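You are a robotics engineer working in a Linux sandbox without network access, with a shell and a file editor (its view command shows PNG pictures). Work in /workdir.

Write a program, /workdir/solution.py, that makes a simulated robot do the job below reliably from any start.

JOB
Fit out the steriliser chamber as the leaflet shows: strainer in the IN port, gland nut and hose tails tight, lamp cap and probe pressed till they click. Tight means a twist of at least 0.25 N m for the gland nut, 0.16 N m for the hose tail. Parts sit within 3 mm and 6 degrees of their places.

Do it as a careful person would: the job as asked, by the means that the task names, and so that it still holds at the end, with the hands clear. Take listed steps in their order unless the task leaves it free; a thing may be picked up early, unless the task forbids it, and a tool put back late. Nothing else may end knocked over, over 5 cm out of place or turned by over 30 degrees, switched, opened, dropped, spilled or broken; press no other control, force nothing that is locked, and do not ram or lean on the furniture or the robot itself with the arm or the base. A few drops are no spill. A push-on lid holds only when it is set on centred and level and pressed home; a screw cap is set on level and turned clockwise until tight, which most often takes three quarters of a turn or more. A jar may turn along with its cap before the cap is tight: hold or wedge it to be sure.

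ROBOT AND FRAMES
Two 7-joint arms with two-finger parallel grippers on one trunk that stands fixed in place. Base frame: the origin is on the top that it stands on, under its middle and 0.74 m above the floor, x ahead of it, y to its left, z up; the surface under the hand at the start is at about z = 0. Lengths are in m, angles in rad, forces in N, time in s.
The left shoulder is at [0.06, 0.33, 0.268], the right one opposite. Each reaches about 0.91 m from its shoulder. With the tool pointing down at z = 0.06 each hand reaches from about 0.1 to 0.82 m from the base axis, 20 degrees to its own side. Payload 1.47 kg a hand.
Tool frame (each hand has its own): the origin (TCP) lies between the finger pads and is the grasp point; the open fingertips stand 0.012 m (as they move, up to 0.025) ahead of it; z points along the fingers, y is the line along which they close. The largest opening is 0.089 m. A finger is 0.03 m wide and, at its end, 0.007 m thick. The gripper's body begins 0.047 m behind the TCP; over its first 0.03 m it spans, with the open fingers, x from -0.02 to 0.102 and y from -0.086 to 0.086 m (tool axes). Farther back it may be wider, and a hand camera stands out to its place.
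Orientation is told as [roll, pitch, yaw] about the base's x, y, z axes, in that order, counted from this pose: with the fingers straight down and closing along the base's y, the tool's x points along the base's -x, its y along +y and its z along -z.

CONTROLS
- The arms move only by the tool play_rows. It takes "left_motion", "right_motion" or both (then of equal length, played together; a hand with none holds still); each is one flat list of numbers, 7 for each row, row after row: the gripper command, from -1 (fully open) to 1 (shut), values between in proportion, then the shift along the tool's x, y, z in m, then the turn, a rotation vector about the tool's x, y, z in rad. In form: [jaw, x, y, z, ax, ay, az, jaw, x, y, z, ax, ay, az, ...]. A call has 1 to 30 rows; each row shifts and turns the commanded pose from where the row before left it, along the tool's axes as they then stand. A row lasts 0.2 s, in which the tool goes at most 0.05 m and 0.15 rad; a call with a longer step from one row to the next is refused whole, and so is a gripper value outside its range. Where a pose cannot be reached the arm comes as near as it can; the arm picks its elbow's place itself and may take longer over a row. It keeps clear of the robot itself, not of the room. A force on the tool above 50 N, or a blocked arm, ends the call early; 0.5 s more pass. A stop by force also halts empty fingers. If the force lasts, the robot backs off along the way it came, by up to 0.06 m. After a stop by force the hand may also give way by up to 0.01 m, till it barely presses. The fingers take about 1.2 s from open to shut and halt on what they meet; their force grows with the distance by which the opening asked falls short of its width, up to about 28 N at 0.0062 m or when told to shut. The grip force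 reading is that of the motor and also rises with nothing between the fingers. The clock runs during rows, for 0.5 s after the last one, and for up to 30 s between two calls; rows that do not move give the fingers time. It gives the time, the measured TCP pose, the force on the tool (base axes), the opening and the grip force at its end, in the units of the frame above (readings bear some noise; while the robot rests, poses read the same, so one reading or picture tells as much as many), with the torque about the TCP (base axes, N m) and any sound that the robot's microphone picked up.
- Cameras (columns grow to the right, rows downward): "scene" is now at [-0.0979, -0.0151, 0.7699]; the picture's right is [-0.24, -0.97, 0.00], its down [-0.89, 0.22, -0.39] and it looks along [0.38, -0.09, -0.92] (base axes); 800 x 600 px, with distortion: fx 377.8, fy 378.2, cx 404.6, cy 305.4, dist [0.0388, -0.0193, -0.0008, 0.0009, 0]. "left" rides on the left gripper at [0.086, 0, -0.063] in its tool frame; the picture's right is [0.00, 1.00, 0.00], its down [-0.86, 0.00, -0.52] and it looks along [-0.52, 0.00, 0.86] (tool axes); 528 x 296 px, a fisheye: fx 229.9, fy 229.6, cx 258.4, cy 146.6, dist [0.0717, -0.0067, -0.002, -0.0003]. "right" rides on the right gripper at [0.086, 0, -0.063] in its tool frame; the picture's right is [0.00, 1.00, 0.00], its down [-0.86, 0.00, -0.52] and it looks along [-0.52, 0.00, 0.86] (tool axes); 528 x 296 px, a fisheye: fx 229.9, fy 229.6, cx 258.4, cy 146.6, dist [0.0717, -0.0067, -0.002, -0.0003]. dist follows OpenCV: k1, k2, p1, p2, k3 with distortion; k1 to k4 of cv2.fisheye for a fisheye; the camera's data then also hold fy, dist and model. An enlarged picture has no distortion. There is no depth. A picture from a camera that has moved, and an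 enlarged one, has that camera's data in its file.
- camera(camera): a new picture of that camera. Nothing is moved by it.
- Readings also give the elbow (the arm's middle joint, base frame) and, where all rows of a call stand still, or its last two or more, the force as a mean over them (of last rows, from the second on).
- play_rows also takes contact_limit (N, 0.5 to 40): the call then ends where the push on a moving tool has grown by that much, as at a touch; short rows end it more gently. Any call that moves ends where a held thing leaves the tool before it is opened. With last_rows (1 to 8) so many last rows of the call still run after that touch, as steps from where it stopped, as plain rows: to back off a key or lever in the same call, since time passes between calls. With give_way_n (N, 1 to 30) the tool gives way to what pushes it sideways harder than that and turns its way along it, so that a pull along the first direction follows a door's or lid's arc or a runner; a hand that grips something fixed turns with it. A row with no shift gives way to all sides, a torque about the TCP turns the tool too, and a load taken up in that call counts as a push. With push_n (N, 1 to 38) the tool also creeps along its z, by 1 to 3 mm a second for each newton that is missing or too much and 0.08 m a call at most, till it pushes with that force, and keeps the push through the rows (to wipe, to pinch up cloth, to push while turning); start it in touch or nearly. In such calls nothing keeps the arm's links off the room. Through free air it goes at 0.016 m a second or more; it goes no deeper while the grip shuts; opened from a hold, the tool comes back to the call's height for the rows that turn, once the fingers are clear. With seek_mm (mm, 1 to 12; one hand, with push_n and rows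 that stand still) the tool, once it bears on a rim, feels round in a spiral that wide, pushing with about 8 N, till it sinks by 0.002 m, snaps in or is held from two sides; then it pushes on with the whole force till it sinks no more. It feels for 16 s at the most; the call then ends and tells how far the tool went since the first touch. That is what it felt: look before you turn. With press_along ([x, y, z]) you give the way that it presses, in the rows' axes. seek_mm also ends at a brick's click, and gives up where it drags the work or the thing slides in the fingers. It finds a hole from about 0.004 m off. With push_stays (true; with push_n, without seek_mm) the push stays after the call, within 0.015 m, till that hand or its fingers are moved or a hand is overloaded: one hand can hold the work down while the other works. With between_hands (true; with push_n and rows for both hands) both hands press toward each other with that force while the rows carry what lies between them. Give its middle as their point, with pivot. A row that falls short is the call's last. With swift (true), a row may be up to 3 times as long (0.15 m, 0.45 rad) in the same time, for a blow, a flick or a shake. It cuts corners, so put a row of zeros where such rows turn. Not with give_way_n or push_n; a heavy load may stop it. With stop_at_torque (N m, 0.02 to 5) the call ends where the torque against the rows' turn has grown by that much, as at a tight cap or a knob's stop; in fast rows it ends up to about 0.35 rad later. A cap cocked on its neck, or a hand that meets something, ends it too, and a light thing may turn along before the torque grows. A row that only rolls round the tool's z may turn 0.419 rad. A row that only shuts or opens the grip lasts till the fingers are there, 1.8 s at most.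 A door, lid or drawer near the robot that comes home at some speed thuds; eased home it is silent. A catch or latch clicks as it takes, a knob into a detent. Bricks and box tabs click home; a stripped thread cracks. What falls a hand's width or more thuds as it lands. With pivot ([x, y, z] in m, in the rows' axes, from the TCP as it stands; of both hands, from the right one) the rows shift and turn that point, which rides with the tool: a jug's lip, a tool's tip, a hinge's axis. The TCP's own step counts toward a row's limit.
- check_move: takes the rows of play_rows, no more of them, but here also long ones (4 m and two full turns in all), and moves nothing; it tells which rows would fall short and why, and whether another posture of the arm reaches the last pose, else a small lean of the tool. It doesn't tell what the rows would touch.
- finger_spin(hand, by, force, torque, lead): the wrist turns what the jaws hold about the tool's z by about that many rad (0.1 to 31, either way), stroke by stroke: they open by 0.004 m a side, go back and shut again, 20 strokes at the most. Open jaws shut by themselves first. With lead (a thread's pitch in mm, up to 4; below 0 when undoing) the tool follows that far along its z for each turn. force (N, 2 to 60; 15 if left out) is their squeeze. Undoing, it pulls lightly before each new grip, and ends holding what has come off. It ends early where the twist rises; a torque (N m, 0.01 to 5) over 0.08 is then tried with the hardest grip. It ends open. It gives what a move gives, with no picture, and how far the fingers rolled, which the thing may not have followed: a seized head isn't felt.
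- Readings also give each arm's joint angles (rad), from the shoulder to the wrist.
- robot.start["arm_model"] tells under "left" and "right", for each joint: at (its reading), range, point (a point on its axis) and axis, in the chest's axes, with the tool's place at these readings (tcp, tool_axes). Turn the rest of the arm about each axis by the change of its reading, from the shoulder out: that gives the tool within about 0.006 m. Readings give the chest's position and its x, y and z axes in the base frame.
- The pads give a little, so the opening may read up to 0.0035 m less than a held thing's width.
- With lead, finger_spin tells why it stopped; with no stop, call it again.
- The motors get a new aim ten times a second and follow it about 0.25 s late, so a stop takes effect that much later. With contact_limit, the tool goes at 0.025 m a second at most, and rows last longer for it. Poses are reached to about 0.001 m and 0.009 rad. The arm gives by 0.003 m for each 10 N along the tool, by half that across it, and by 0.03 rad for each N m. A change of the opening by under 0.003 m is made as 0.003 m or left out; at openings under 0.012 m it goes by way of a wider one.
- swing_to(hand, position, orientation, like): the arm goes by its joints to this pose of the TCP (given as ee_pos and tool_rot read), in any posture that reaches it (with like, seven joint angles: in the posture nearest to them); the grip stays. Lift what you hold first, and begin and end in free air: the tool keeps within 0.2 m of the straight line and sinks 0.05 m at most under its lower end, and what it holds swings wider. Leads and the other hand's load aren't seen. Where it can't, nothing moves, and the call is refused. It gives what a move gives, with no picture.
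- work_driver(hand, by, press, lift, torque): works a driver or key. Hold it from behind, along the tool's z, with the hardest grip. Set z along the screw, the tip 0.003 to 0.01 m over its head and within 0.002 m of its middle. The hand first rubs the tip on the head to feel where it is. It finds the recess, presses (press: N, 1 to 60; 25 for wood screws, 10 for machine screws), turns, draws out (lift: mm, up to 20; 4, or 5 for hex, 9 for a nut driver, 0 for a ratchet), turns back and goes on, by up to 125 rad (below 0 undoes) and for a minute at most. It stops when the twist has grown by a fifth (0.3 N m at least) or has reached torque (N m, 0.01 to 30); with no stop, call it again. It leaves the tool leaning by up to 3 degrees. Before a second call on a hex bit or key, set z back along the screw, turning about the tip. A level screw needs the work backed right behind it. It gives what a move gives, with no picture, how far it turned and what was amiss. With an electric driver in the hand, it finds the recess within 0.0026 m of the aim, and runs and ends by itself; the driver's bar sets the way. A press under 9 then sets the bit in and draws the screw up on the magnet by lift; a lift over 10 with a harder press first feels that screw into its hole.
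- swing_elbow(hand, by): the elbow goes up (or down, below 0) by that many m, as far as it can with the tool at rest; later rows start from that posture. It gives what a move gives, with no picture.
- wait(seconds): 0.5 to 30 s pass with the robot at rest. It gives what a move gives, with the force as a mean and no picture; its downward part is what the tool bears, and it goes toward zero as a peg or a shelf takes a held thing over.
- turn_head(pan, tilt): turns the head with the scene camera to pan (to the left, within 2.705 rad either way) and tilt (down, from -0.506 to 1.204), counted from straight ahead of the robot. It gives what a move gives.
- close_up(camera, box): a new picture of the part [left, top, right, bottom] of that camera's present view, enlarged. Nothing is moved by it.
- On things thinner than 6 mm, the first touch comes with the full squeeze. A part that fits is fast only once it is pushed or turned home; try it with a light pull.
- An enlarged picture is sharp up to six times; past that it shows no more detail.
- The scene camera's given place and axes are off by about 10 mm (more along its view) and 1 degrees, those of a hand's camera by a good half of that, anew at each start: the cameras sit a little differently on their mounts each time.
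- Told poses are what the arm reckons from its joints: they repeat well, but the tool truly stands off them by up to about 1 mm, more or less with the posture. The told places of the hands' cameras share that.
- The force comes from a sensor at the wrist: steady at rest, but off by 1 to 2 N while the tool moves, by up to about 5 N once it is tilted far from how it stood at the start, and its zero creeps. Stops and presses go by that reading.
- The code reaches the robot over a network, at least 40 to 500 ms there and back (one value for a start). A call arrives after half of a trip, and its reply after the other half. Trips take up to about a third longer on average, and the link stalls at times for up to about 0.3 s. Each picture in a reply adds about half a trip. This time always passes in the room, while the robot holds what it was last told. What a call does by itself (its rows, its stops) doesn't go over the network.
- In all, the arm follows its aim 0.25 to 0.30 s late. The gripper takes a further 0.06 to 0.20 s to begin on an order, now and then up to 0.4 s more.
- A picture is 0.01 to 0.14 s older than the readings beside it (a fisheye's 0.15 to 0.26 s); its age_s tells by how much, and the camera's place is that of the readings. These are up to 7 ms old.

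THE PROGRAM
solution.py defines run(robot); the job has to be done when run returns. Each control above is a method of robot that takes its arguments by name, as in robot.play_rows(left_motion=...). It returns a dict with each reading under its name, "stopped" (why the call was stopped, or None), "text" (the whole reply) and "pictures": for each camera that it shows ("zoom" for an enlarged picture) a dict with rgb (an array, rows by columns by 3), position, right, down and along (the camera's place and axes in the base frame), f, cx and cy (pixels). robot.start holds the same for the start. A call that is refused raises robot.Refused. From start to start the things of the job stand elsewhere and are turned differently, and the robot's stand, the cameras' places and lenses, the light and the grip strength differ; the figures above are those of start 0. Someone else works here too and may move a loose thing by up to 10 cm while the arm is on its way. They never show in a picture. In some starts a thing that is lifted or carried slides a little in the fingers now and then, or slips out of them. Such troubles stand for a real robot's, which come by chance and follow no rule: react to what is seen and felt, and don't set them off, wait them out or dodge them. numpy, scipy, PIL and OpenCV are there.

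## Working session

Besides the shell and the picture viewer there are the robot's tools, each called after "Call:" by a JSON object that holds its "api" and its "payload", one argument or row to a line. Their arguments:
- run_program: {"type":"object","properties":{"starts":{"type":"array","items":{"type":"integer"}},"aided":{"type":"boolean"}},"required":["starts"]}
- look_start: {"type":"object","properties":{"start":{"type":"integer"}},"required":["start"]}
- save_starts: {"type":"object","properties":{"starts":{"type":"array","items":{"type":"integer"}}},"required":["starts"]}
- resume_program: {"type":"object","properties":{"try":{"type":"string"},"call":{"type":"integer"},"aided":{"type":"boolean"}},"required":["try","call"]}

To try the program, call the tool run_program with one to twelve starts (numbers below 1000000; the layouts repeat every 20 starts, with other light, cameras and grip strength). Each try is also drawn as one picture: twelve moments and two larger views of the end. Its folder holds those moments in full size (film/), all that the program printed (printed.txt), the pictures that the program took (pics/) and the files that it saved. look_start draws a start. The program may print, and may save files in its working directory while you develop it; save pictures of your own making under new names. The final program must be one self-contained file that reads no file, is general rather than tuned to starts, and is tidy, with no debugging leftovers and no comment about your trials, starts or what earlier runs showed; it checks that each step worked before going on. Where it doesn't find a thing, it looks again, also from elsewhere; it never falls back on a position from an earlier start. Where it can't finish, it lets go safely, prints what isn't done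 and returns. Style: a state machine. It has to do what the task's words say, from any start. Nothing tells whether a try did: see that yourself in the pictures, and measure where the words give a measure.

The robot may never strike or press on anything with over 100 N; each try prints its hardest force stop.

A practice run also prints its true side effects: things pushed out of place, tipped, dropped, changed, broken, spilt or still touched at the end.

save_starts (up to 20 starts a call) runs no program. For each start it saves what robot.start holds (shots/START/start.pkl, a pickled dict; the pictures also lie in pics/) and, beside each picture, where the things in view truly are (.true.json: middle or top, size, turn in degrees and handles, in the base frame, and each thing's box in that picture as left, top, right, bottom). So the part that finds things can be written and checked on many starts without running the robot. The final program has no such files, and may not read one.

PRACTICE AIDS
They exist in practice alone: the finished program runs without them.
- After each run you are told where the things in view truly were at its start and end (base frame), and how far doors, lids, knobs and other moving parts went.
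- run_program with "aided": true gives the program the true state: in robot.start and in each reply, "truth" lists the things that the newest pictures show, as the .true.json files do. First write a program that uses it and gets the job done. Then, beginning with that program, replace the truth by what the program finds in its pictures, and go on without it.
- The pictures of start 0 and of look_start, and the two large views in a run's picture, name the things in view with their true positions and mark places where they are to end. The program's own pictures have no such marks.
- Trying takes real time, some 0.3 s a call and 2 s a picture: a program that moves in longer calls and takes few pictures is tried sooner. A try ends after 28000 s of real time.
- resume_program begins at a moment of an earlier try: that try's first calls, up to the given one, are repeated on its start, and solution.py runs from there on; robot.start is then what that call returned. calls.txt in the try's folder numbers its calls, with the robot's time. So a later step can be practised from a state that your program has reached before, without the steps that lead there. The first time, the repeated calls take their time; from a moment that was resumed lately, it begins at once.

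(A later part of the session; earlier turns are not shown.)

```bash
cd /workdir; cat src/a_geom.py src/b_kin.py src/c_shapes.py
```

```text
"""Fit out the steriliser chamber as its leaflet shows."""
import copy
import enum
import functools
import math
from dataclasses import dataclass, field

import cv2
import numpy as np
from scipy import ndimage
from scipy.sparse.csgraph import dijkstra
from scipy.spatial import KDTree
from scipy.spatial.transform import Rotation

HANDS = ("left", "right")
SIDE = {"left": 1.0, "right": -1.0}
UP = np.array([0.0, 0.0, 1.0])
FINGERS_DOWN = np.diag([-1.0, 1.0, -1.0])


# ---------------------------------------------------------------- geometry

def vec(*values):
    return np.array(values, float)


def length(v):
    return np.linalg.norm(v, axis=-1)


def unit(v):
    return v / (length(v)[..., None] + 1e-12)


def wrap(angle):
    return (angle + np.pi) % (2 * np.pi) - np.pi


def turn(rotvec):
    return Rotation.from_rotvec(rotvec).as_matrix()


def rotvec_of(matrix):
    return Rotation.from_matrix(matrix).as_rotvec()


def about_z(angle):
    return turn(np.multiply.outer(angle, UP))


def about_y(angle):
    return turn(np.multiply.outer(angle, vec(0, 1, 0)))


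def pose(position, rotation=None):
    """A 4 x 4 pose, or a stack of them."""
    rotation = np.eye(3) if rotation is None else np.asarray(rotation)
    position = np.asarray(position, float)
    out = np.zeros(np.broadcast_shapes(position.shape[:-1], rotation.shape[:-2]) + (4, 4))
    out[..., :3, :3], out[..., :3, 3], out[..., 3, 3] = rotation, position, 1.0
    return out


def shifted(frame, offset):
    """The pose moved by an offset in base axes."""
    return pose(frame[..., :3, 3] + offset, frame[..., :3, :3])


def apply(frame, points):
    return points @ np.swapaxes(frame[..., :3, :3], -1, -2) + frame[..., None, :3, 3]


def inverse(frame):
    return np.linalg.inv(frame)


def tool_rotation(yaw, tilt=0.0):
    """Fingers down and closing level; the camera lies opposite the yaw, raised by the tilt."""
    return about_z(yaw) @ about_y(tilt) @ FINGERS_DOWN


def grid(*axes):
    return np.stack(np.meshgrid(*axes, indexing="ij"), -1).reshape(-1, len(axes))


# ---------------------------------------------------------------- arm model

class Chain:
    """Forward and inverse kinematics of one arm, for many poses at once."""

    def __init__(self, hand, start):
        model = start["arm_model"][hand]
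        chest = pose(start["chest position"], np.array(start["chest axes"]).T)
        self.side = SIDE[hand]
        self.at = np.array(model["at"])
        self.low, self.high = np.array(model["range"]).T
        self.points = apply(chest, np.array(model["point"]))
        self.axes = unit(np.array(model["axis"]) @ chest[:3, :3].T)
        self.tool = chest @ pose(model["tcp"], turn(rotvec_of(np.array(model["tool_axes"]).T)))
        self.shoulder = self.points[0]

    def forward(self, q):
        """Tool poses, joint points and joint axes for rows of joint angles."""
        q = np.atleast_2d(q)
        frame = np.tile(np.eye(4), (len(q), 1, 1))
        points, axes = np.empty((2, len(q), 7, 3))
        for j, (point, axis) in enumerate(zip(self.points, self.axes)):
            points[:, j] = frame[:, :3, :3] @ point + frame[:, :3, 3]
            axes[:, j] = frame[:, :3, :3] @ axis
            rotation = turn(np.outer(q[:, j] - self.at[j], axis))
            frame = frame @ pose(point - rotation @ point, rotation)
        return frame @ self.tool, points, axes

    def natural(self, goals):
        """A rough posture with the elbow up, to start the search from."""
        wrist = goals[:, :3, 3] - 0.2 * goals[:, :3, 2] - self.shoulder
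        q = np.tile(vec(0, -0.4, 0, 2.1, 0, 1.2, 0), (len(goals), 1))
        q[:, 0] = -self.side * np.arctan2(wrist[:, 1], wrist[:, 0])
        reached, _, axes = self.forward(q)
        error = rotvec_of(goals[:, :3, :3] @ np.swapaxes(reached[:, :3, :3], 1, 2))
        q[:, 6] = (error * axes[:, 6]).sum(1)
        return q

    def solve(self, goals, seed=None):
        """Joint angles for the poses, and how far they stay from the limits (below 0: no solution)."""
        goals = goals.reshape(-1, 4, 4)
        free = seed is None
        q = self.natural(goals) if free else np.array(np.broadcast_to(seed, (len(goals), 7)))
        weight = vec(1, 1, 0.0 if free else 1, 1, 1, 1, 1)
        for _ in range(30 if free else 12):
            reached, points, axes = self.forward(q)
            error = np.hstack([goals[:, :3, 3] - reached[:, :3, 3],
                               0.3 * rotvec_of(goals[:, :3, :3] @ np.swapaxes(reached[:, :3, :3], 1, 2))])
            jac = np.concatenate([np.cross(axes, reached[:, None, :3, 3] - points), 0.3 * axes], 2) * weight[:, None]
            gram = np.swapaxes(jac, 1, 2) @ jac + 1e-4 * np.eye(6)
            step = (jac @ np.linalg.solve(gram, error[..., None]))[..., 0]
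            q += step * np.minimum(1, 0.4 / (np.abs(step).max(1, keepdims=True) + 1e-9))
            if free:
                q[:, 6] = wrap(q[:, 6])
        margin = np.minimum(q - self.low, self.high - q).min(1)
        return q, np.where(length(error) < 0.001, margin, -1.0)


# ---------------------------------------------------------------- shapes

@dataclass
class Box:
    frame: np.ndarray
    half: np.ndarray
    opaque = True

    def at(self, frame):
        return Box(frame @ self.frame, self.half)

    def local(self, points):
        return (points - self.frame[:3, 3]) @ self.frame[:3, :3]

    def distance(self, points):
        over = np.abs(self.local(points)) - self.half
        return length(np.maximum(over, 0)) + np.minimum(over.max(-1), 0)

    def blocks(self, points, ways, first, last):
        """Which rays from the points run through it, between the first and the last distance."""
        ends = (vec(-1, 1)[:, None, None] * (self.half - 0.0002) - self.local(points)) / (ways @ self.frame[:3, :3] + 1e-12)
        return np.maximum(ends.min(0).max(1), first) < np.minimum(ends.max(0).min(1), last)

    def edges(self, eye, spacing):
        """Points on the edges and the edges' directions there."""
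        points, tangents = [], []
        for axis in range(3):
            count = int(2 * self.half[axis] / spacing) + 1
            spans = [vec(-h, h) for h in self.half]
            spans[axis] = ((np.arange(count) + 0.5) / count * 2 - 1) * self.half[axis]
            points.append(grid(*spans))
            tangents.append(np.tile(np.eye(3)[axis], (4 * count, 1)))
        return apply(self.frame, np.vstack(points)), np.vstack(tangents) @ self.frame[:3, :3].T

    def skin(self, spacing):
        """Points all over the surface."""
        points = grid(*[np.linspace(-h, h, int(np.ceil(2 * h / spacing)) + 1) for h in self.half])
        return apply(self.frame, points[(np.abs(points) > self.half - 1e-6).any(1)])


@dataclass
class Round:
    """A body of revolution about its z axis; outside and bore are rows of (height, radius)."""
    frame: np.ndarray
    outside: np.ndarray
    bore: np.ndarray
    opaque: bool = True

    @property
    def half(self):
        return vec(self.outside[:, 1].max(), self.outside[:, 1].max(), self.outside[-1, 0])

    def at(self, frame):
        return Round(frame @ self.frame, self.outside, self.bore, self.opaque)

    def local(self, points):
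        points = (points - self.frame[:3, 3]) @ self.frame[:3, :3]
        return np.hypot(points[..., 0], points[..., 1]), points[..., 2]

    def distance(self, points):
        radius, height = self.local(points)
        out, over = radius - self.half[0], np.abs(height) - self.half[2]
        return np.hypot(np.maximum(out, 0), np.maximum(over, 0)) + np.minimum(np.maximum(out, over), 0)

    def blocks(self, points, ways, first, last):
        """Which rays from the points run through it, between the first and the last distance."""
        steps = first[:, None] + np.outer(np.maximum(last - first, 0), np.linspace(0, 1, 40) ** 1.5)
        radius, height = self.local(points[:, None] + steps[..., None] * ways[:, None])
        inside = (np.abs(height) < self.half[2] - 0.0002) & (radius < np.interp(height, *self.outside.T) - 0.0002)
        if len(self.bore):
            inside &= radius > np.interp(height, *self.bore.T, left=-1, right=-1) + 0.0002
        return inside.any(1)

    def edges(self, eye, spacing):
        """Points on the rims and on the outline seen from the eye, and their directions."""
        eye = (eye - self.frame[:3, 3]) @ self.frame[:3, :3]
        points, tangents = [], []
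        for height, radius in np.vstack([self.outside, self.bore]):
            angle = np.linspace(0, 2 * np.pi, int(2 * np.pi * radius / spacing) + 4, endpoint=False)
            points.append(np.c_[radius * np.cos(angle), radius * np.sin(angle), np.full(len(angle), height)])
            tangents.append(np.c_[-np.sin(angle), np.cos(angle), 0 * angle])
        for (z0, r0), (z1, r1) in zip(self.outside[:-1], self.outside[1:]):
            grazing = (r0 + (r1 - r0) * (eye[2] - z0) / (z1 - z0)) / (math.hypot(eye[0], eye[1]) + 1e-9)
            if abs(grazing) < 1:
                count = int((z1 - z0) / spacing) + 1
                share = (np.arange(count)[:, None] + 0.5) / count
                for angle in math.atan2(eye[1], eye[0]) + vec(-1, 1) * math.acos(grazing):
                    low, high = (vec(r * math.cos(angle), r * math.sin(angle), z) for z, r in ((z0, r0), (z1, r1)))
                    points.append(low + share * (high - low))
                    tangents.append(np.tile(unit(high - low), (count, 1)))
        return apply(self.frame, np.vstack(points)), np.vstack(tangents) @ self.frame[:3, :3].T

    def skin(self, spacing):
        """Points all over the outer surface."""
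        heights = np.linspace(-self.half[2], self.half[2], int(2 * self.half[2] / spacing) + 2)
        height, angle = grid(heights, np.arange(12) * np.pi / 6).T
        radius = np.interp(height, *self.outside.T)
        return apply(self.frame, np.c_[radius * np.cos(angle), radius * np.sin(angle), height])


def box(x, y, z):
    """A box from its spans in mm."""
    spans = np.array([x, y, z], float) / 1000
    return Box(pose(spans.mean(1)), np.abs(spans[:, 1] - spans[:, 0]) / 2)


def lathe(outside, bore=(), at=(0, 0), opaque=True):
    """An upright body of revolution from (height, radius) pairs in mm."""
    middle = vec((outside[0][0] + outside[-1][0]) / 2, 0)
    rows = [(np.reshape(pairs, (-1, 2)) - middle) / 1000 for pairs in (outside, bore)]
    return Round(pose(vec(*at, middle[0]) / 1000), *rows, opaque)


def rod(start, end, radius):
    """A cylinder between two points, in m."""
    along = np.subtract(end, start)
    half = length(along) / 2
    return Round(pose(start + along / 2, frame_along(along)), np.array([[-half, radius], [half, radius]]), np.zeros((0, 2)))


def frame_along(axis):
    """The least turn that lays z along the axis."""
    normal = np.cross(UP, unit(axis))
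    if length(normal) < 1e-9:
        return np.eye(3) if axis[2] > 0 else FINGERS_DOWN
    return turn(unit(normal) * math.acos(unit(axis)[2]))


def placed(solids, frame):
    return [solid.at(frame) for solid in solids]


def hidden(points, eye, solids):
    """Which points lie behind one of the solids, seen from the eye."""
    ways = eye - points
    far, ways = length(ways), unit(ways)
    covered = np.zeros(len(points), bool)
    for solid in solids:
        if not solid.opaque:
            continue
        size = length(solid.half)
        towards = solid.frame[:3, 3] - points
        nearest = (towards * ways).sum(1)
        near = ~covered & (length(towards - nearest[:, None] * ways) < size) & (nearest > -size) & (nearest < far + size)
        if near.any():
            covered[near] = solid.blocks(points[near], ways[near], np.maximum(nearest[near] - size, 0.0006),
                                         np.minimum(nearest[near] + size, far[near] - 0.005))
    return covered
```

```bash
cd /workdir; cat src/i_eyes.py
```

```text
# ---------------------------------------------------------------- looking closely

RECOGNISED, CERTAIN = 0.28, 0.45
# How the seal can rest on the sleeve: its middle aside of and above its place, and its lean.
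SEAL_RESTS = ((0, 0, 0), (0, 0.003, 0), (0, 0.013, 0), (0.0005, 0.004, 0.22), (0.0015, 0.007, 0.4), (0.003, 0.008, 0.56))


@dataclass
class Sighting:
    score: float
    kind: Kind
    frame: np.ndarray
    close: bool = False

    @property
    def middle(self):
        return self.kind.middle(self.frame)


def axis_points(kind, frame):
    return apply(frame, np.outer([0, kind.height], UP))


def yaw_of(frame):
    return math.atan2(frame[1, 0], frame[0, 0])


def filled(view, kind, frames):
    """The share of the part that has its colour in the picture, at each of the poses."""
    return sample(view.likeness(kind.colour), view.project(apply(frames, kind.core))).mean(-1)


def tinted(view, kind, frame):
    """The share of what nothing hides of the part that has its colour in the picture."""
    points = apply(frame, kind.core)
    points = points[view.visible(points)]
    return view.at(view.likeness(kind.colour), points).mean() if len(points) else 0.0


def standing_out(view, kind, frame):
    """By how much more the part's colour shows within its outline than just round it."""
    shape = view.covered(placed(kind.solids, frame))
    millimetres = 1000 * length(kind.middle(frame) - view.eye) / view.focal[0] * cv2.distanceTransform(1 - shape, cv2.DIST_L2, 3)
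    far = length(kind.middle(frame) - view.eye)
    free = view.covered([solid for solid in view.blockers if length(solid.frame[:3, 3] - view.eye) < far]) == 0
    inside, around = free & (shape > 0), free & (millimetres > 1.2) & (millimetres < 4)
    likeness = view.likeness(kind.colour)
    if inside.sum() <= 0.3 * shape.sum() or not around.any():
        return 0.0
    return likeness[inside].mean() - likeness[around].mean()


def resemblance(view, kind, frame, expected):
    """How well the picture shows such a part at the pose, from 0 to 1.

    Its colour counts for less where the part is expected, and not at all if it is of glass."""
    relative = inverse(view.frame) @ frame
    outline = Outline(view, kind.solids, relative, 0.001).agreement(relative[None], 0.0005)[0]
    if kind in (SLEEVE, LAMP):
        return float(outline)
    return float(outline * np.interp(standing_out(view, kind, frame), [0, 0.45, 0.6, 1], [0.6 * expected, 1, 1, 1.4]))


def recognise(view, kind, frames, reach, expected=False):
    """Fits a resting part to the picture, within reach of one of the poses."""
    def merit(trials):
        return 0.4 * filled(view, kind, trials) - unusual(trials[0])

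    def unusual(frame):
        return 0.06 * (frame[2, 2] < -0.7)

    def fit(rough):
        middle = kind.middle(rough)

        def moved(values):
            return pose(middle + values[:3], about_z(values[3])) @ shifted(rough, -middle)
        values, _ = refine([(view, kind.solids, lambda v: inverse(view.frame) @ moved(v))], np.zeros(4),
                           vec(0.005, 0.005, 0.0005, 0.15), [0.003, 0.002, 0.001, 0.0007], 0.001)
        return Sighting(resemblance(view, kind, moved(values), expected) - unusual(rough), kind, moved(values * [1, 1, 0, 1]))
    rough = sweep(view, kind.solids, frames, spread_over(reach, reach, 0, step=0.002), 0.002, 0.002, merit)
    return max(map(fit, rough[:4]), key=lambda sighting: sighting.score)


def white_of(view, chamber):
    """The tones in which a view shows the chamber's plate; its hue is told only where it is not burnt out."""
    points = apply(chamber, spread_over(0.06, 0.105, 0, step=0.003) + vec(-0.0175, 0, 0.009))
    points = points[view.behind(placed(CHAMBER[1:], chamber)).visible(points)]
    tones, brightest = view.at(view.tones(), points), view.at(view.rgb, points).max(1)
    return np.r_[np.median(tones[brightest <= max(243, np.percentile(brightest, 8)), :2], 0), np.median(tones[:, 2])]


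class Eyes:
    def __init__(self, world, planner):
        self.world, self.planner = world, planner

    def vantage(self, arm, target, yaws, tilts, distance, past=()):
        """A pose from which the arm's camera looks at the target, past the given solids, or None."""
        cameras = np.array([tool_rotation(yaw, tilt) for yaw in yaws for tilt in tilts]) @ CAMERA_MOUNT[:3, :3]
        eyes = target - distance * cameras[:, :, 2]
        clear = ~hidden(np.tile(target, (len(eyes), 1)), eyes, past)
        return self.planner.best(arm, pose(eyes, cameras)[clear] @ inverse(CAMERA_MOUNT), max(arm.opening, arm.width), 0.0)

    def face(self, arm, target, yaws, tilts, distance):
        reach = self.vantage(arm, target, yaws, tilts, distance)
        if not reach:
            raise Unreachable(f"the {arm.hand} hand cannot get to where it should look from")
        self.world.travel(arm, reach.tool, reach.joints)

    def calibrate(self, arm):
        """Finds how the camera sits, from the fingers and the chamber seen from two sides."""
        spread = vec(0.03, 0.03, 0.2, 0.005, 0.005, 0.008, 0.01, 0.01, 0.01)
        prior = np.r_[self.world.chamber[:2, 3], yaw_of(self.world.chamber), np.zeros(6)]
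        values, sightings, side = prior.copy(), [], arm.chain.side
        arm.calibration = Calibration()

        def see(view, solids, relative):
            view.frame = view.told @ nudge(values[3:])
            sightings.append((view, solids, relative))

        for yaws, tilts, distance, opening in ((vec(0, -0.25 * side), (0.4,), 0.28, 0.03),
                                               (side * vec(1.3, 1.6), (0, -0.2), 0.24, 0.01)):
            target, first = vec(*values[:2], 0.05), not sightings
            arm.grip(opening)
            self.face(arm, target, yaws, tilts, distance)
            view, fingers = arm.look(target, 0.13), finger_solids(arm.width)
            close = arm.look(apply(arm.aim, UP[None] * 0.012), 0.04)
            close.blockers = close.blockers[len(fingers):]
            if first:
                shifts = spread_over(0.014, 0.014, 0.024, step=0.002) @ close.frame[:3, :3].T
                found = sweep(close, fingers, [close.tool], shifts, 0.002, 0.002)[0]
                values[3:6] = (close.tool - found)[:3, 3] @ close.frame[:3, :3]
            see(close, fingers, lambda v: inverse(CAMERA_MOUNT @ nudge(v[3:])))
            values, _ = refine(sightings, values, spread, [0.002, 0.001], prior=prior)
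            see(view, CHAMBER, lambda v, told=view.told: inverse(told @ nudge(v[3:])) @ standing(v))
            if first:
                turned = [standing(prior[:3] + UP * yaw) for yaw in np.arange(-0.12, 0.13, 0.03)]
                found = sweep(view, CHAMBER, turned, spread_over(0.052, 0.052, 0, step=0.004), 0.004, 0.005)[0]
                values[:3] = *found[:2, 3], yaw_of(found)
            values, share = refine(sightings, values, spread, [0.005, 0.003, 0.002, 0.001, 0.0008], prior=prior)
        if share < 0.35:
            raise Setback(f"the {arm.hand} camera does not show the chamber as expected")
        view.frame = view.told @ nudge(values[3:])
        arm.chamber = self.world.chamber = standing(values)
        arm.calibration = Calibration(nudge(values[3:]), white_of(view, arm.chamber))
        return share

    def locate(self, arm, part, reach=0.018):
        """Looks closely for a part near where it is thought to rest; notes its pose and tells if it is there."""
        kind, frame = part.kind, part.frame
        view = arm.look(axis_points(kind, frame), kind.radius + reach + 0.005).behind(self.world.things(part))
        lean, bearing = attitude(frame)
        place = vec(*part.middle[:2], kind.lowest(frame))
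        leans = [lean] if math.sin(lean) > 0.1 else [rest for rest in kind.leans if math.sin(rest) < 0.1]
        sightings = [recognise(view, kind, kind.rests(place, leans, bearing + np.arange(-4, 5) * 0.1), reach, True)]
        if sightings[0].score < CERTAIN and not part.in_block:
            sightings.append(recognise(view, kind, kind.rests(place), reach, True))
        best = max(sightings, key=lambda sighting: sighting.score)
        if best.score > RECOGNISED:
            part.frame = best.frame
        return best.score > RECOGNISED

    def built(self):
        """The chamber's solids with the parts that are in it, in its own frame."""
        return CHAMBER + [solid for step, part in zip(STEPS, self.world.parts) if part.fitted
                          for solid in placed(part.kind.solids, seat_of(step, np.eye(4)))]

    def chamber_in(self, view, arm):
        """The chamber's pose as this very picture shows it."""
        to_camera = inverse(view.frame)
        shift, _ = refine([(view, self.built(), lambda v: to_camera @ shifted(arm.chamber, v))], np.zeros(3),
                          vec(0.002, 0.002, 0.0007), [0.003, 0.0015, 0.0008], 0.001)
        return shifted(arm.chamber, shift)

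    def measure(self, arm, step):
        """With a part held over its place: notes how it lies in the hand, and returns where its way in begins."""
        kind, entry = arm.part.kind, vec(*step.place, step.entry)[None]
        points = np.vstack([axis_points(kind, arm.aim @ arm.hold), apply(arm.chamber, entry) - UP * 0.02])
        view = arm.look(points, kind.radius + 0.012)
        arm.hold = self.hold_in(view.behind(placed(self.built(), arm.chamber)), arm)
        view = view.behind(placed(kind.solids, view.tool @ arm.hold))
        chamber = self.chamber_in(view, arm)
        mouth = apply(chamber, entry)[0]
        return mouth + self.sleeve_lean(view, chamber) if kind is SEAL else mouth

    @staticmethod
    def hold_in(view, arm):
        """The held part's pose in the tool frame; between the pads it may have slid and tipped."""
        kind, to_camera = arm.part.kind, inverse(view.frame) @ view.tool
        pads, middle = pose(UP * (fingertip(kind.width) - 0.006)), pose(UP * kind.height / 2)
        squash = np.diag([1, arm.width / kind.width + 0.01 if kind is SEAL else 1, 1, 1])

        def moved(values, hold):
            return pads @ nudge(values) @ inverse(pads) @ hold

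        def fit(hold):
            def seen(values):
                """The size is left free, as it tells the distance too poorly."""
                return to_camera @ moved(values, hold) @ middle @ np.diag([*[1 + values[6]] * 3, 1]) @ inverse(middle) @ squash
            values, share = refine([(view, kind.solids, seen)], np.zeros(7), vec(0.001, 0.0003, 0.0012, 0.005, 0.04, 0.005, 0.03),
                                   [0.003, 0.002, 0.0012, 0.0008], 0.001)
            return share, moved(values, hold)
        share, hold = fit(arm.hold)
        if share < 0.45:
            tipped = [view.tool @ moved(np.eye(6)[4] * tip, arm.hold) for tip in np.arange(-8, 9) * 0.04]
            slides = spread_over(0.006, 0, 0.009, step=0.001) @ view.tool[:3, :3].T
            rough = sweep(view, kind.solids, tipped @ squash, slides, 0.001, 0.001,
                          lambda _: -length(slides * [25, 25, 10]))[0] @ inverse(squash)
            slid_share, slid = fit(inverse(view.tool) @ rough)
            if slid_share > 1.3 * share:
                share, hold = slid_share, slid
        D['share'] = share
        return hold

    @staticmethod
    def sleeve_lean(view, chamber):
        """How far the top of the sleeve, which stands loosely in the neck, is off the neck's axis."""
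        seat, view = seat_of(STEPS[0], chamber), view.behind(placed(CHAMBER, chamber))
        shift, _ = refine([(view, SLEEVE.solids, lambda v: inverse(view.frame) @ shifted(seat, v))], np.zeros(3),
                          vec(0.001, 0.001, 0.0002), [0.002, 0.001, 0.0006], 0.0007)
        return shift * [1, 1, 0]

    def inspect_round(self, arm, step):
        """Draws the hand up and inspects the step's part, from other sides too if it is not seen at first."""
        top = seat_of(step, arm.chamber)[:3, 3] + UP * step.kind.height
        if length(arm.aim[:3, 3] - top) < 0.1:
            arm.move(shifted(arm.aim, UP * max(top[2] + 0.055 - arm.aim[2, 3], 0)), step=0.012)
            if (frame := self.inspect(arm, step)) is not None:
                return frame
        for yaws in (vec(-0.4, 0, 0.4), arm.chain.side * vec(1.2, 1.6, 2.0)):
            self.face(arm, top, yaws, (0.2,), 0.24)
            if (frame := self.inspect(arm, step)) is not None:
                return frame
        return None

    def inspect(self, arm, step):
        """The pose of the step's part in the chamber, or None if it is not seen there."""
        kind, seat = step.kind, seat_of(step, arm.chamber)
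        view = arm.look(apply(seat, UP[None] * max(kind.height - 0.015, 0)), kind.radius + 0.03)
        chamber = self.chamber_in(view.behind(placed(kind.solids, seat)), arm)
        view, seat = view.behind(placed(self.built(), chamber)), seat_of(step, chamber)
        if kind is SEAL:
            frames = [shifted(seat, UP * 0.004) @ pose(np.zeros(3), about_z(bearing)) @ pose([aside, 0, above], about_y(lean))
                      @ pose(UP * -0.004) for aside, above, lean in SEAL_RESTS for bearing in (SPINS if lean else [0])]
            shifts, spread = spread_over(0.001, 0.001, 0.001, step=0.001), vec(0.001, 0.001, 0.002, 0.1, 0.1, 0.001)
        else:
            aside = vec(0, -0.0012, 0.0012)
            frames, shifts = [seat], grid(aside, aside, np.arange(-0.002, step.entry - step.home + 0.004, 0.001)[:30])
            spread = vec(0.0005, 0.0005, 0.002, 0.01, 0.01, 0.001)
        rough = sweep(view, kind.solids, frames, shifts, 0.0015, 0.001)[0]
        values, share = refine([(view, kind.solids, lambda v: inverse(view.frame) @ rough @ nudge(v))], np.zeros(6), spread,
                               [0.002, 0.0012, 0.0008], 0.001)
        frame = rough @ nudge(values)
        D['share'] = share; D['tint'] = tinted(view, kind, frame)
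        return frame if share + (0.25 if kind in (SLEEVE, LAMP) else min(0.6 * tinted(view, kind, frame), 0.3)) > 0.55 else None
```

```bash
cd /workdir; cat dev/harness.py dev/lim.py dev/ed.py; ls runs
```

```text
# ================================================================ DEV HARNESS
import resource, os, sys, time, pickle, builtins, traceback, json as _json
np.set_printoptions(precision=4, suppress=True, linewidth=200)
KINDS = {s.kind.name: s.kind for s in STEPS}
_log = open('log.txt', 'w'); _pics = open('pics.pkl', 'wb')
D = dict(n=0, pic=0, truth=[], tag='', t0=time.time())
def log(*a): builtins.print(*a, file=_log, flush=True)
def mm(v): return np.round(np.asarray(v) * 1e3, 1)
_call = Rig.call
def call(self, control, **k):
    if not D.get('began'): D['began'] = D['t0'] = time.time()
    if time.time() - D['t0'] > D.get('limit', 6000) and self.deadline < np.inf: self.deadline = 0
    if time.time() - D['t0'] > D.get('limit', 6000) + 400: raise SystemError('real time')
    try: r = _call(self, control, **k)
    except Exception as e:
        log('  #', D['n'], control, 'REFUSED', e); raise
    D['n'] += 1
    if 'heard' in r['text']: log('HEARD', repr(r.get('heard')), self.clicks)
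    if r.get('truth') and control in ('camera', 'close_up'): D['truth'] = r['truth']
    h = k.get('hand') or ('left' if 'left_motion' in k else 'right' if 'right_motion' in k else None)
    extra = [l for l in r['text'].split('\n') if not l.startswith(('left_', 'right_', 'chest', 'head', 'time'))]
    extra = ' | '.join(extra).replace("; the commanded pose now lies on the row's line, as far along as the tool got", '').replace('the force on the tool changed by as much as was asked', 'TOUCH')
    opts = {a: b for a, b in k.items() if not a.endswith('motion') and a not in ('hand', 'position', 'orientation', 'like')}
    if h and control != 'check_move':
        rows = np.reshape(k.get(h + '_motion', []), (-1, 7))
        log('  #', D['n'], r.get('time'), control[:5], h[0], (len(rows), mm(rows[:, 1:4].sum(0)).tolist(), rows[:, 4:].sum(0).round(2).tolist()) if len(rows) else '', opts or '',
            'p', mm(r[h + '_ee_pos']).tolist(), r[h + '_tool_rot'], 'F', r[h + '_contact_force'], 'T', r[h + '_wrist_torque'], 'w', r[h + '_grip_width'], r[h + '_finger_force'], extra)
    elif control not in ('wait', 'close_up', 'camera'): log('  #', D['n'], control, opts or '', extra[:200])
    if control in ('camera', 'close_up'):
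        p = dict(next(iter(r['pictures'].values()))); p['jpg'] = cv2.imencode('.png', p.pop('rgb'))[1]
        arm = {a.hand: a for a in self.arms}.get(k['camera'])
        w = D.get('world')
        p.update(cam=k['camera'], tag=D['tag'] + ':' + '>'.join(f.name for f in traceback.extract_stack()[-6:-2] if f.name not in('look','picture','wrapped')), truth=r.get('truth'), n=D['n'],
                 state={a: b for a, b in self.readings.items() if a not in ('pictures', 'text', 'truth', 'arm_model')},
                 correction=(arm or self).calibration.correction, white=(arm or self).calibration.white, chamber=arm and arm.chamber, hold=arm and arm.part and arm.hold, held=arm and arm.part and arm.part.kind.name,
                 parts=w and [(q.kind.name, q.frame, q.fitted) for q in w.parts], block=w and w.block)
        pickle.dump(p, _pics); _pics.flush(); log('  # pic', D['pic'], 'call', D['n'], p['tag']); D['pic'] += 1
    return r
Rig.call = call
def traced(cls, name, after=None):
    f = getattr(cls, name)
    def wrapped(*a, **k):
        t = time.process_time(); out = f(*a, **k)
        if after: after(out, *a, **k)
        return out
    setattr(cls, name, wrapped)
def true_of(part):
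    c = [t for t in D['truth'] if t['name'] == part.kind.name]
    return min(c, key=lambda t: length(vec(*t['centre']) - part.middle)) if c else None
_rec = recognise
def recognise(*a):
    s = _rec(*a); D['last'] = s.score; return s
def tinfo(t): return t and (t['tilt'], t['foot_top_z'])
def _loc(out, eyes, arm, part, *a, **k):
    t = true_of(part)
    log('LOCATE', part.kind.name, out, round(D['last'], 2), mm(part.middle), 'err', t and mm(part.middle - t['centre']), tinfo(t), np.degrees(attitude(part.frame)).round())
traced(Eyes, 'locate', _loc)
traced(Eyes, 'calibrate', lambda out, eyes, arm: log('CAL', arm.hand, round(out, 2), mm(arm.calibration.correction[:3, 3]), rotvec_of(arm.calibration.correction[:3, :3]), mm(arm.chamber[:3, 3]), round(yaw_of(arm.chamber), 4), arm.calibration.white.round(2)))
def _meas(out, eyes, arm, step):
    f = arm.tool @ arm.hold; t = true_of(Part(arm.part.kind, f))
    log('MEASURE', step.kind.name, round(D['share'], 2), 'mouth-nom', mm(out - apply(arm.chamber, vec(*step.place, step.entry)[None])[0]), 'foot-mouth', mm(f[:3, 3] - out), 'axis', f[:2, 2].round(3),
        'est-true', t and (mm(Part(arm.part.kind, f).middle - t['centre']), t['tilt']))
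traced(Eyes, 'measure', _meas)
def _insp(out, eyes, arm, step):
    t = true_of(Part(step.kind, seat_of(step, arm.chamber)))
    log('INSPECT', step.kind.name, round(D['share'], 2), round(D['tint'], 2), out is not None and (mm((out - seat_of(step, arm.chamber))[:3, 3]), np.degrees(attitude(out)).round()), 'true', t and (t['centre'], round(1e3 * (t['centre'][2] - step.kind.height / 2 - step.home), 1), t['tilt']))
traced(Eyes, 'inspect', _insp)
traced(Hands, 'screw', lambda *a: log('SCREWED', a[3].name, np.round(D['turned'], 2)))
for _n in ('click_home', 'nudge_down'): traced(Hands, _n, lambda *a: log('PRESSED', a[0], a[3].name, mm(D['pressed'][0]), D['pressed'][1]))
traced(Hands, 'ease_on', lambda *a: log('EASED', mm(D['pressed'][0])))
traced(Hands, 'insert', lambda out, h, arm, step, deep: log('INSERTED', step.name, mm((arm.tool @ arm.hold)[:3, 3] - out * [1, 1, 0])))
traced(Planner, 'plan', lambda p, planner, part, step=None: log('PLAN', part.kind.name, *(('SHOVE', p.arm.hand, mm(p.shove), mm(p.take.tool[:3, 3]), p.take.tool[:3, 2].round(2)) if p and p.shove is not None else (p.arm.hand, 'tilt', round(math.atan2(p.grasp[2, 0], -p.grasp[2, 2]), 2), 'cost', round(p.cost, 1), 'fits', p.target.fits, 'take', mm(p.take.tool[:3, 3]), 'put', mm(p.put.tool[:3, 3])) if p else ['NONE'])))
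_assign = Scout.assign
def assign(sightings, parts):
    c = _assign(sightings, parts); D['chosen'] = c
    log('ASSIGN', ' '.join(f"{p.kind.name.split()[-1]}:" + (f"{c[p].score:.2f}@{c[p].middle[0]*1e3:.0f},{c[p].middle[1]*1e3:.0f}" if p in c else '--') for p in parts)); return c
Scout.assign = staticmethod(assign)
traced(Scout, 'find_boxes', lambda o, s, v: log('BOXES', s.world.block is not None and (mm(s.world.block[:2, 3]), round(math.degrees(yaw_of(s.world.block)))), [mm(b.frame[:2, 3]) for b in s.world.scenery], 'leaflet', mm(s.world.leaflet[:2, 3]), 'chamber', mm(s.world.chamber[:2, 3])))
def print(*a): log('PRINT', *a); builtins.print(*a)
def _state(name):
    f = getattr(Job, name)
    def wrapped(job):
        D['world'] = job.world; D['job'] = job; D['tag'] = name if job.index is None else job.part.kind.name.split()[-1]
        if name in ('choose', 'check', 'screw', 'press', 'insert', 'find_parts', 'take'): checkpoint(job, name)
        log('STATE', name, D['tag'], 'call', D['n'], 'time', job.rig.readings.get('time'), 'real', round(time.time() - D['t0']), 'cpu', round(time.process_time()), 'MB', resource.getrusage(0).ru_maxrss // 1024)
        return f(job)
    setattr(Job, name, wrapped)
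for _s in State:
    if _s is not State.DONE: _state(_s.name.lower())
class _P(pickle.Pickler):
    def persistent_id(s, o):
        if o is D['job'].rig.robot: return 'robot'
        if isinstance(o, Kind): return 'k' + o.name
        if isinstance(o, type) and globals().get(o.__name__) is o: return 'c' + o.__name__
class _U(pickle.Unpickler):
    def persistent_load(s, i): return s.robot if i == 'robot' else KINDS[i[1:]] if i[0] == 'k' else globals()[i[1:]]
def checkpoint(job, name):
    rig = job.rig; keep = rig.readings, rig.overview, [a.lens for a in rig.arms]
    small = lambda p: p and {**p, 'rgb': np.broadcast_to(np.uint8(0), p['rgb'].shape).shape}
    rig.readings = {k: v for k, v in rig.readings.items() if k not in ('pictures', 'truth')}; rig.overview = small(rig.overview)
    for a in rig.arms: a.lens = small(a.lens)
    with open(f'cp_{D["n"]}_{name}.pkl', 'wb') as f: _P(f).dump(job)
    rig.readings, rig.overview = keep[:2]
    for a, l in zip(rig.arms, keep[2]): a.lens = l
def restore(robot, path):
    u = _U(open(path, 'rb')); u.robot = robot; job = u.load(); D['n'] = int(path.split('cp_')[1].split('_')[0])
    for p in [job.rig.overview] + [a.lens for a in job.rig.arms]: p['rgb'] = np.zeros(p['rgb'], np.uint8)
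    job.rig.__dict__.setdefault('deadline', 3000.); job.rig.settled = False; D['job'] = job; D['world'] = job.world
    return job
D['limit'] = 7000
import os
def sub(path, old, new, count=1):
    s=open(os.path.join('/workdir',path)).read(); assert old in s, (path, old[:60]); open(os.path.join('/workdir',path),'w').write(s.replace(old,new,count))
def between(path, a, b, new):
    s=open(os.path.join('/workdir',path)).read(); i=s.index(a); j=s.index(b,i) if b else len(s); open(os.path.join('/workdir',path),'w').write(s[:i]+new+s[j:])
002_start0
003_start0
004_start0
005_start0
006_start0
006_start20
006_start40
006_start60
007_start0
008_start0
009_start0
010_start0
010_start1
010_start2
010_start3
010_start4
010_start5
010_start6
010_start7
010_start8
010_start9
011_start0
012_start0
012_start1
012_start2
012_start3
013_start0
013_start1
013_start3
013_start5
013_start6
013_start7
014_start0
014_start1
014_start10
014_start11
014_start12
014_start2
014_start3
014_start5
014_start6
014_start7
014_start8
014_start9
015_start2
016_start2
017_start2
018_start2
019_start2
020_start3
021_start0
021_start1
021_start2
021_start3
021_start4
021_start5
021_start6
021_start7
021_start8
021_start9
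022_start0
022_start1
023_start0
024_start0
025_start0
026_start0
028_start0
028_start1
028_start2
028_start3
029_start0
030_start0
031_start10
031_start11
031_start13
031_start19
031_start4
031_start5
031_start6
031_start7
031_start8
031_start9
032_start11
032_start12
032_start13
032_start14
032_start15
032_start16
032_start5
032_start6
032_start8
032_start9
033_start8
034_start8
035_start8
036_start8
037_start8
038_start8
039_start8
040_start8
041_start8
042_start8
043_start8
044_start21
044_start22
044_start23
044_start26
044_start27
044_start28
044_start31
044_start34
044_start35
044_start37
044_start38
044_start39
```

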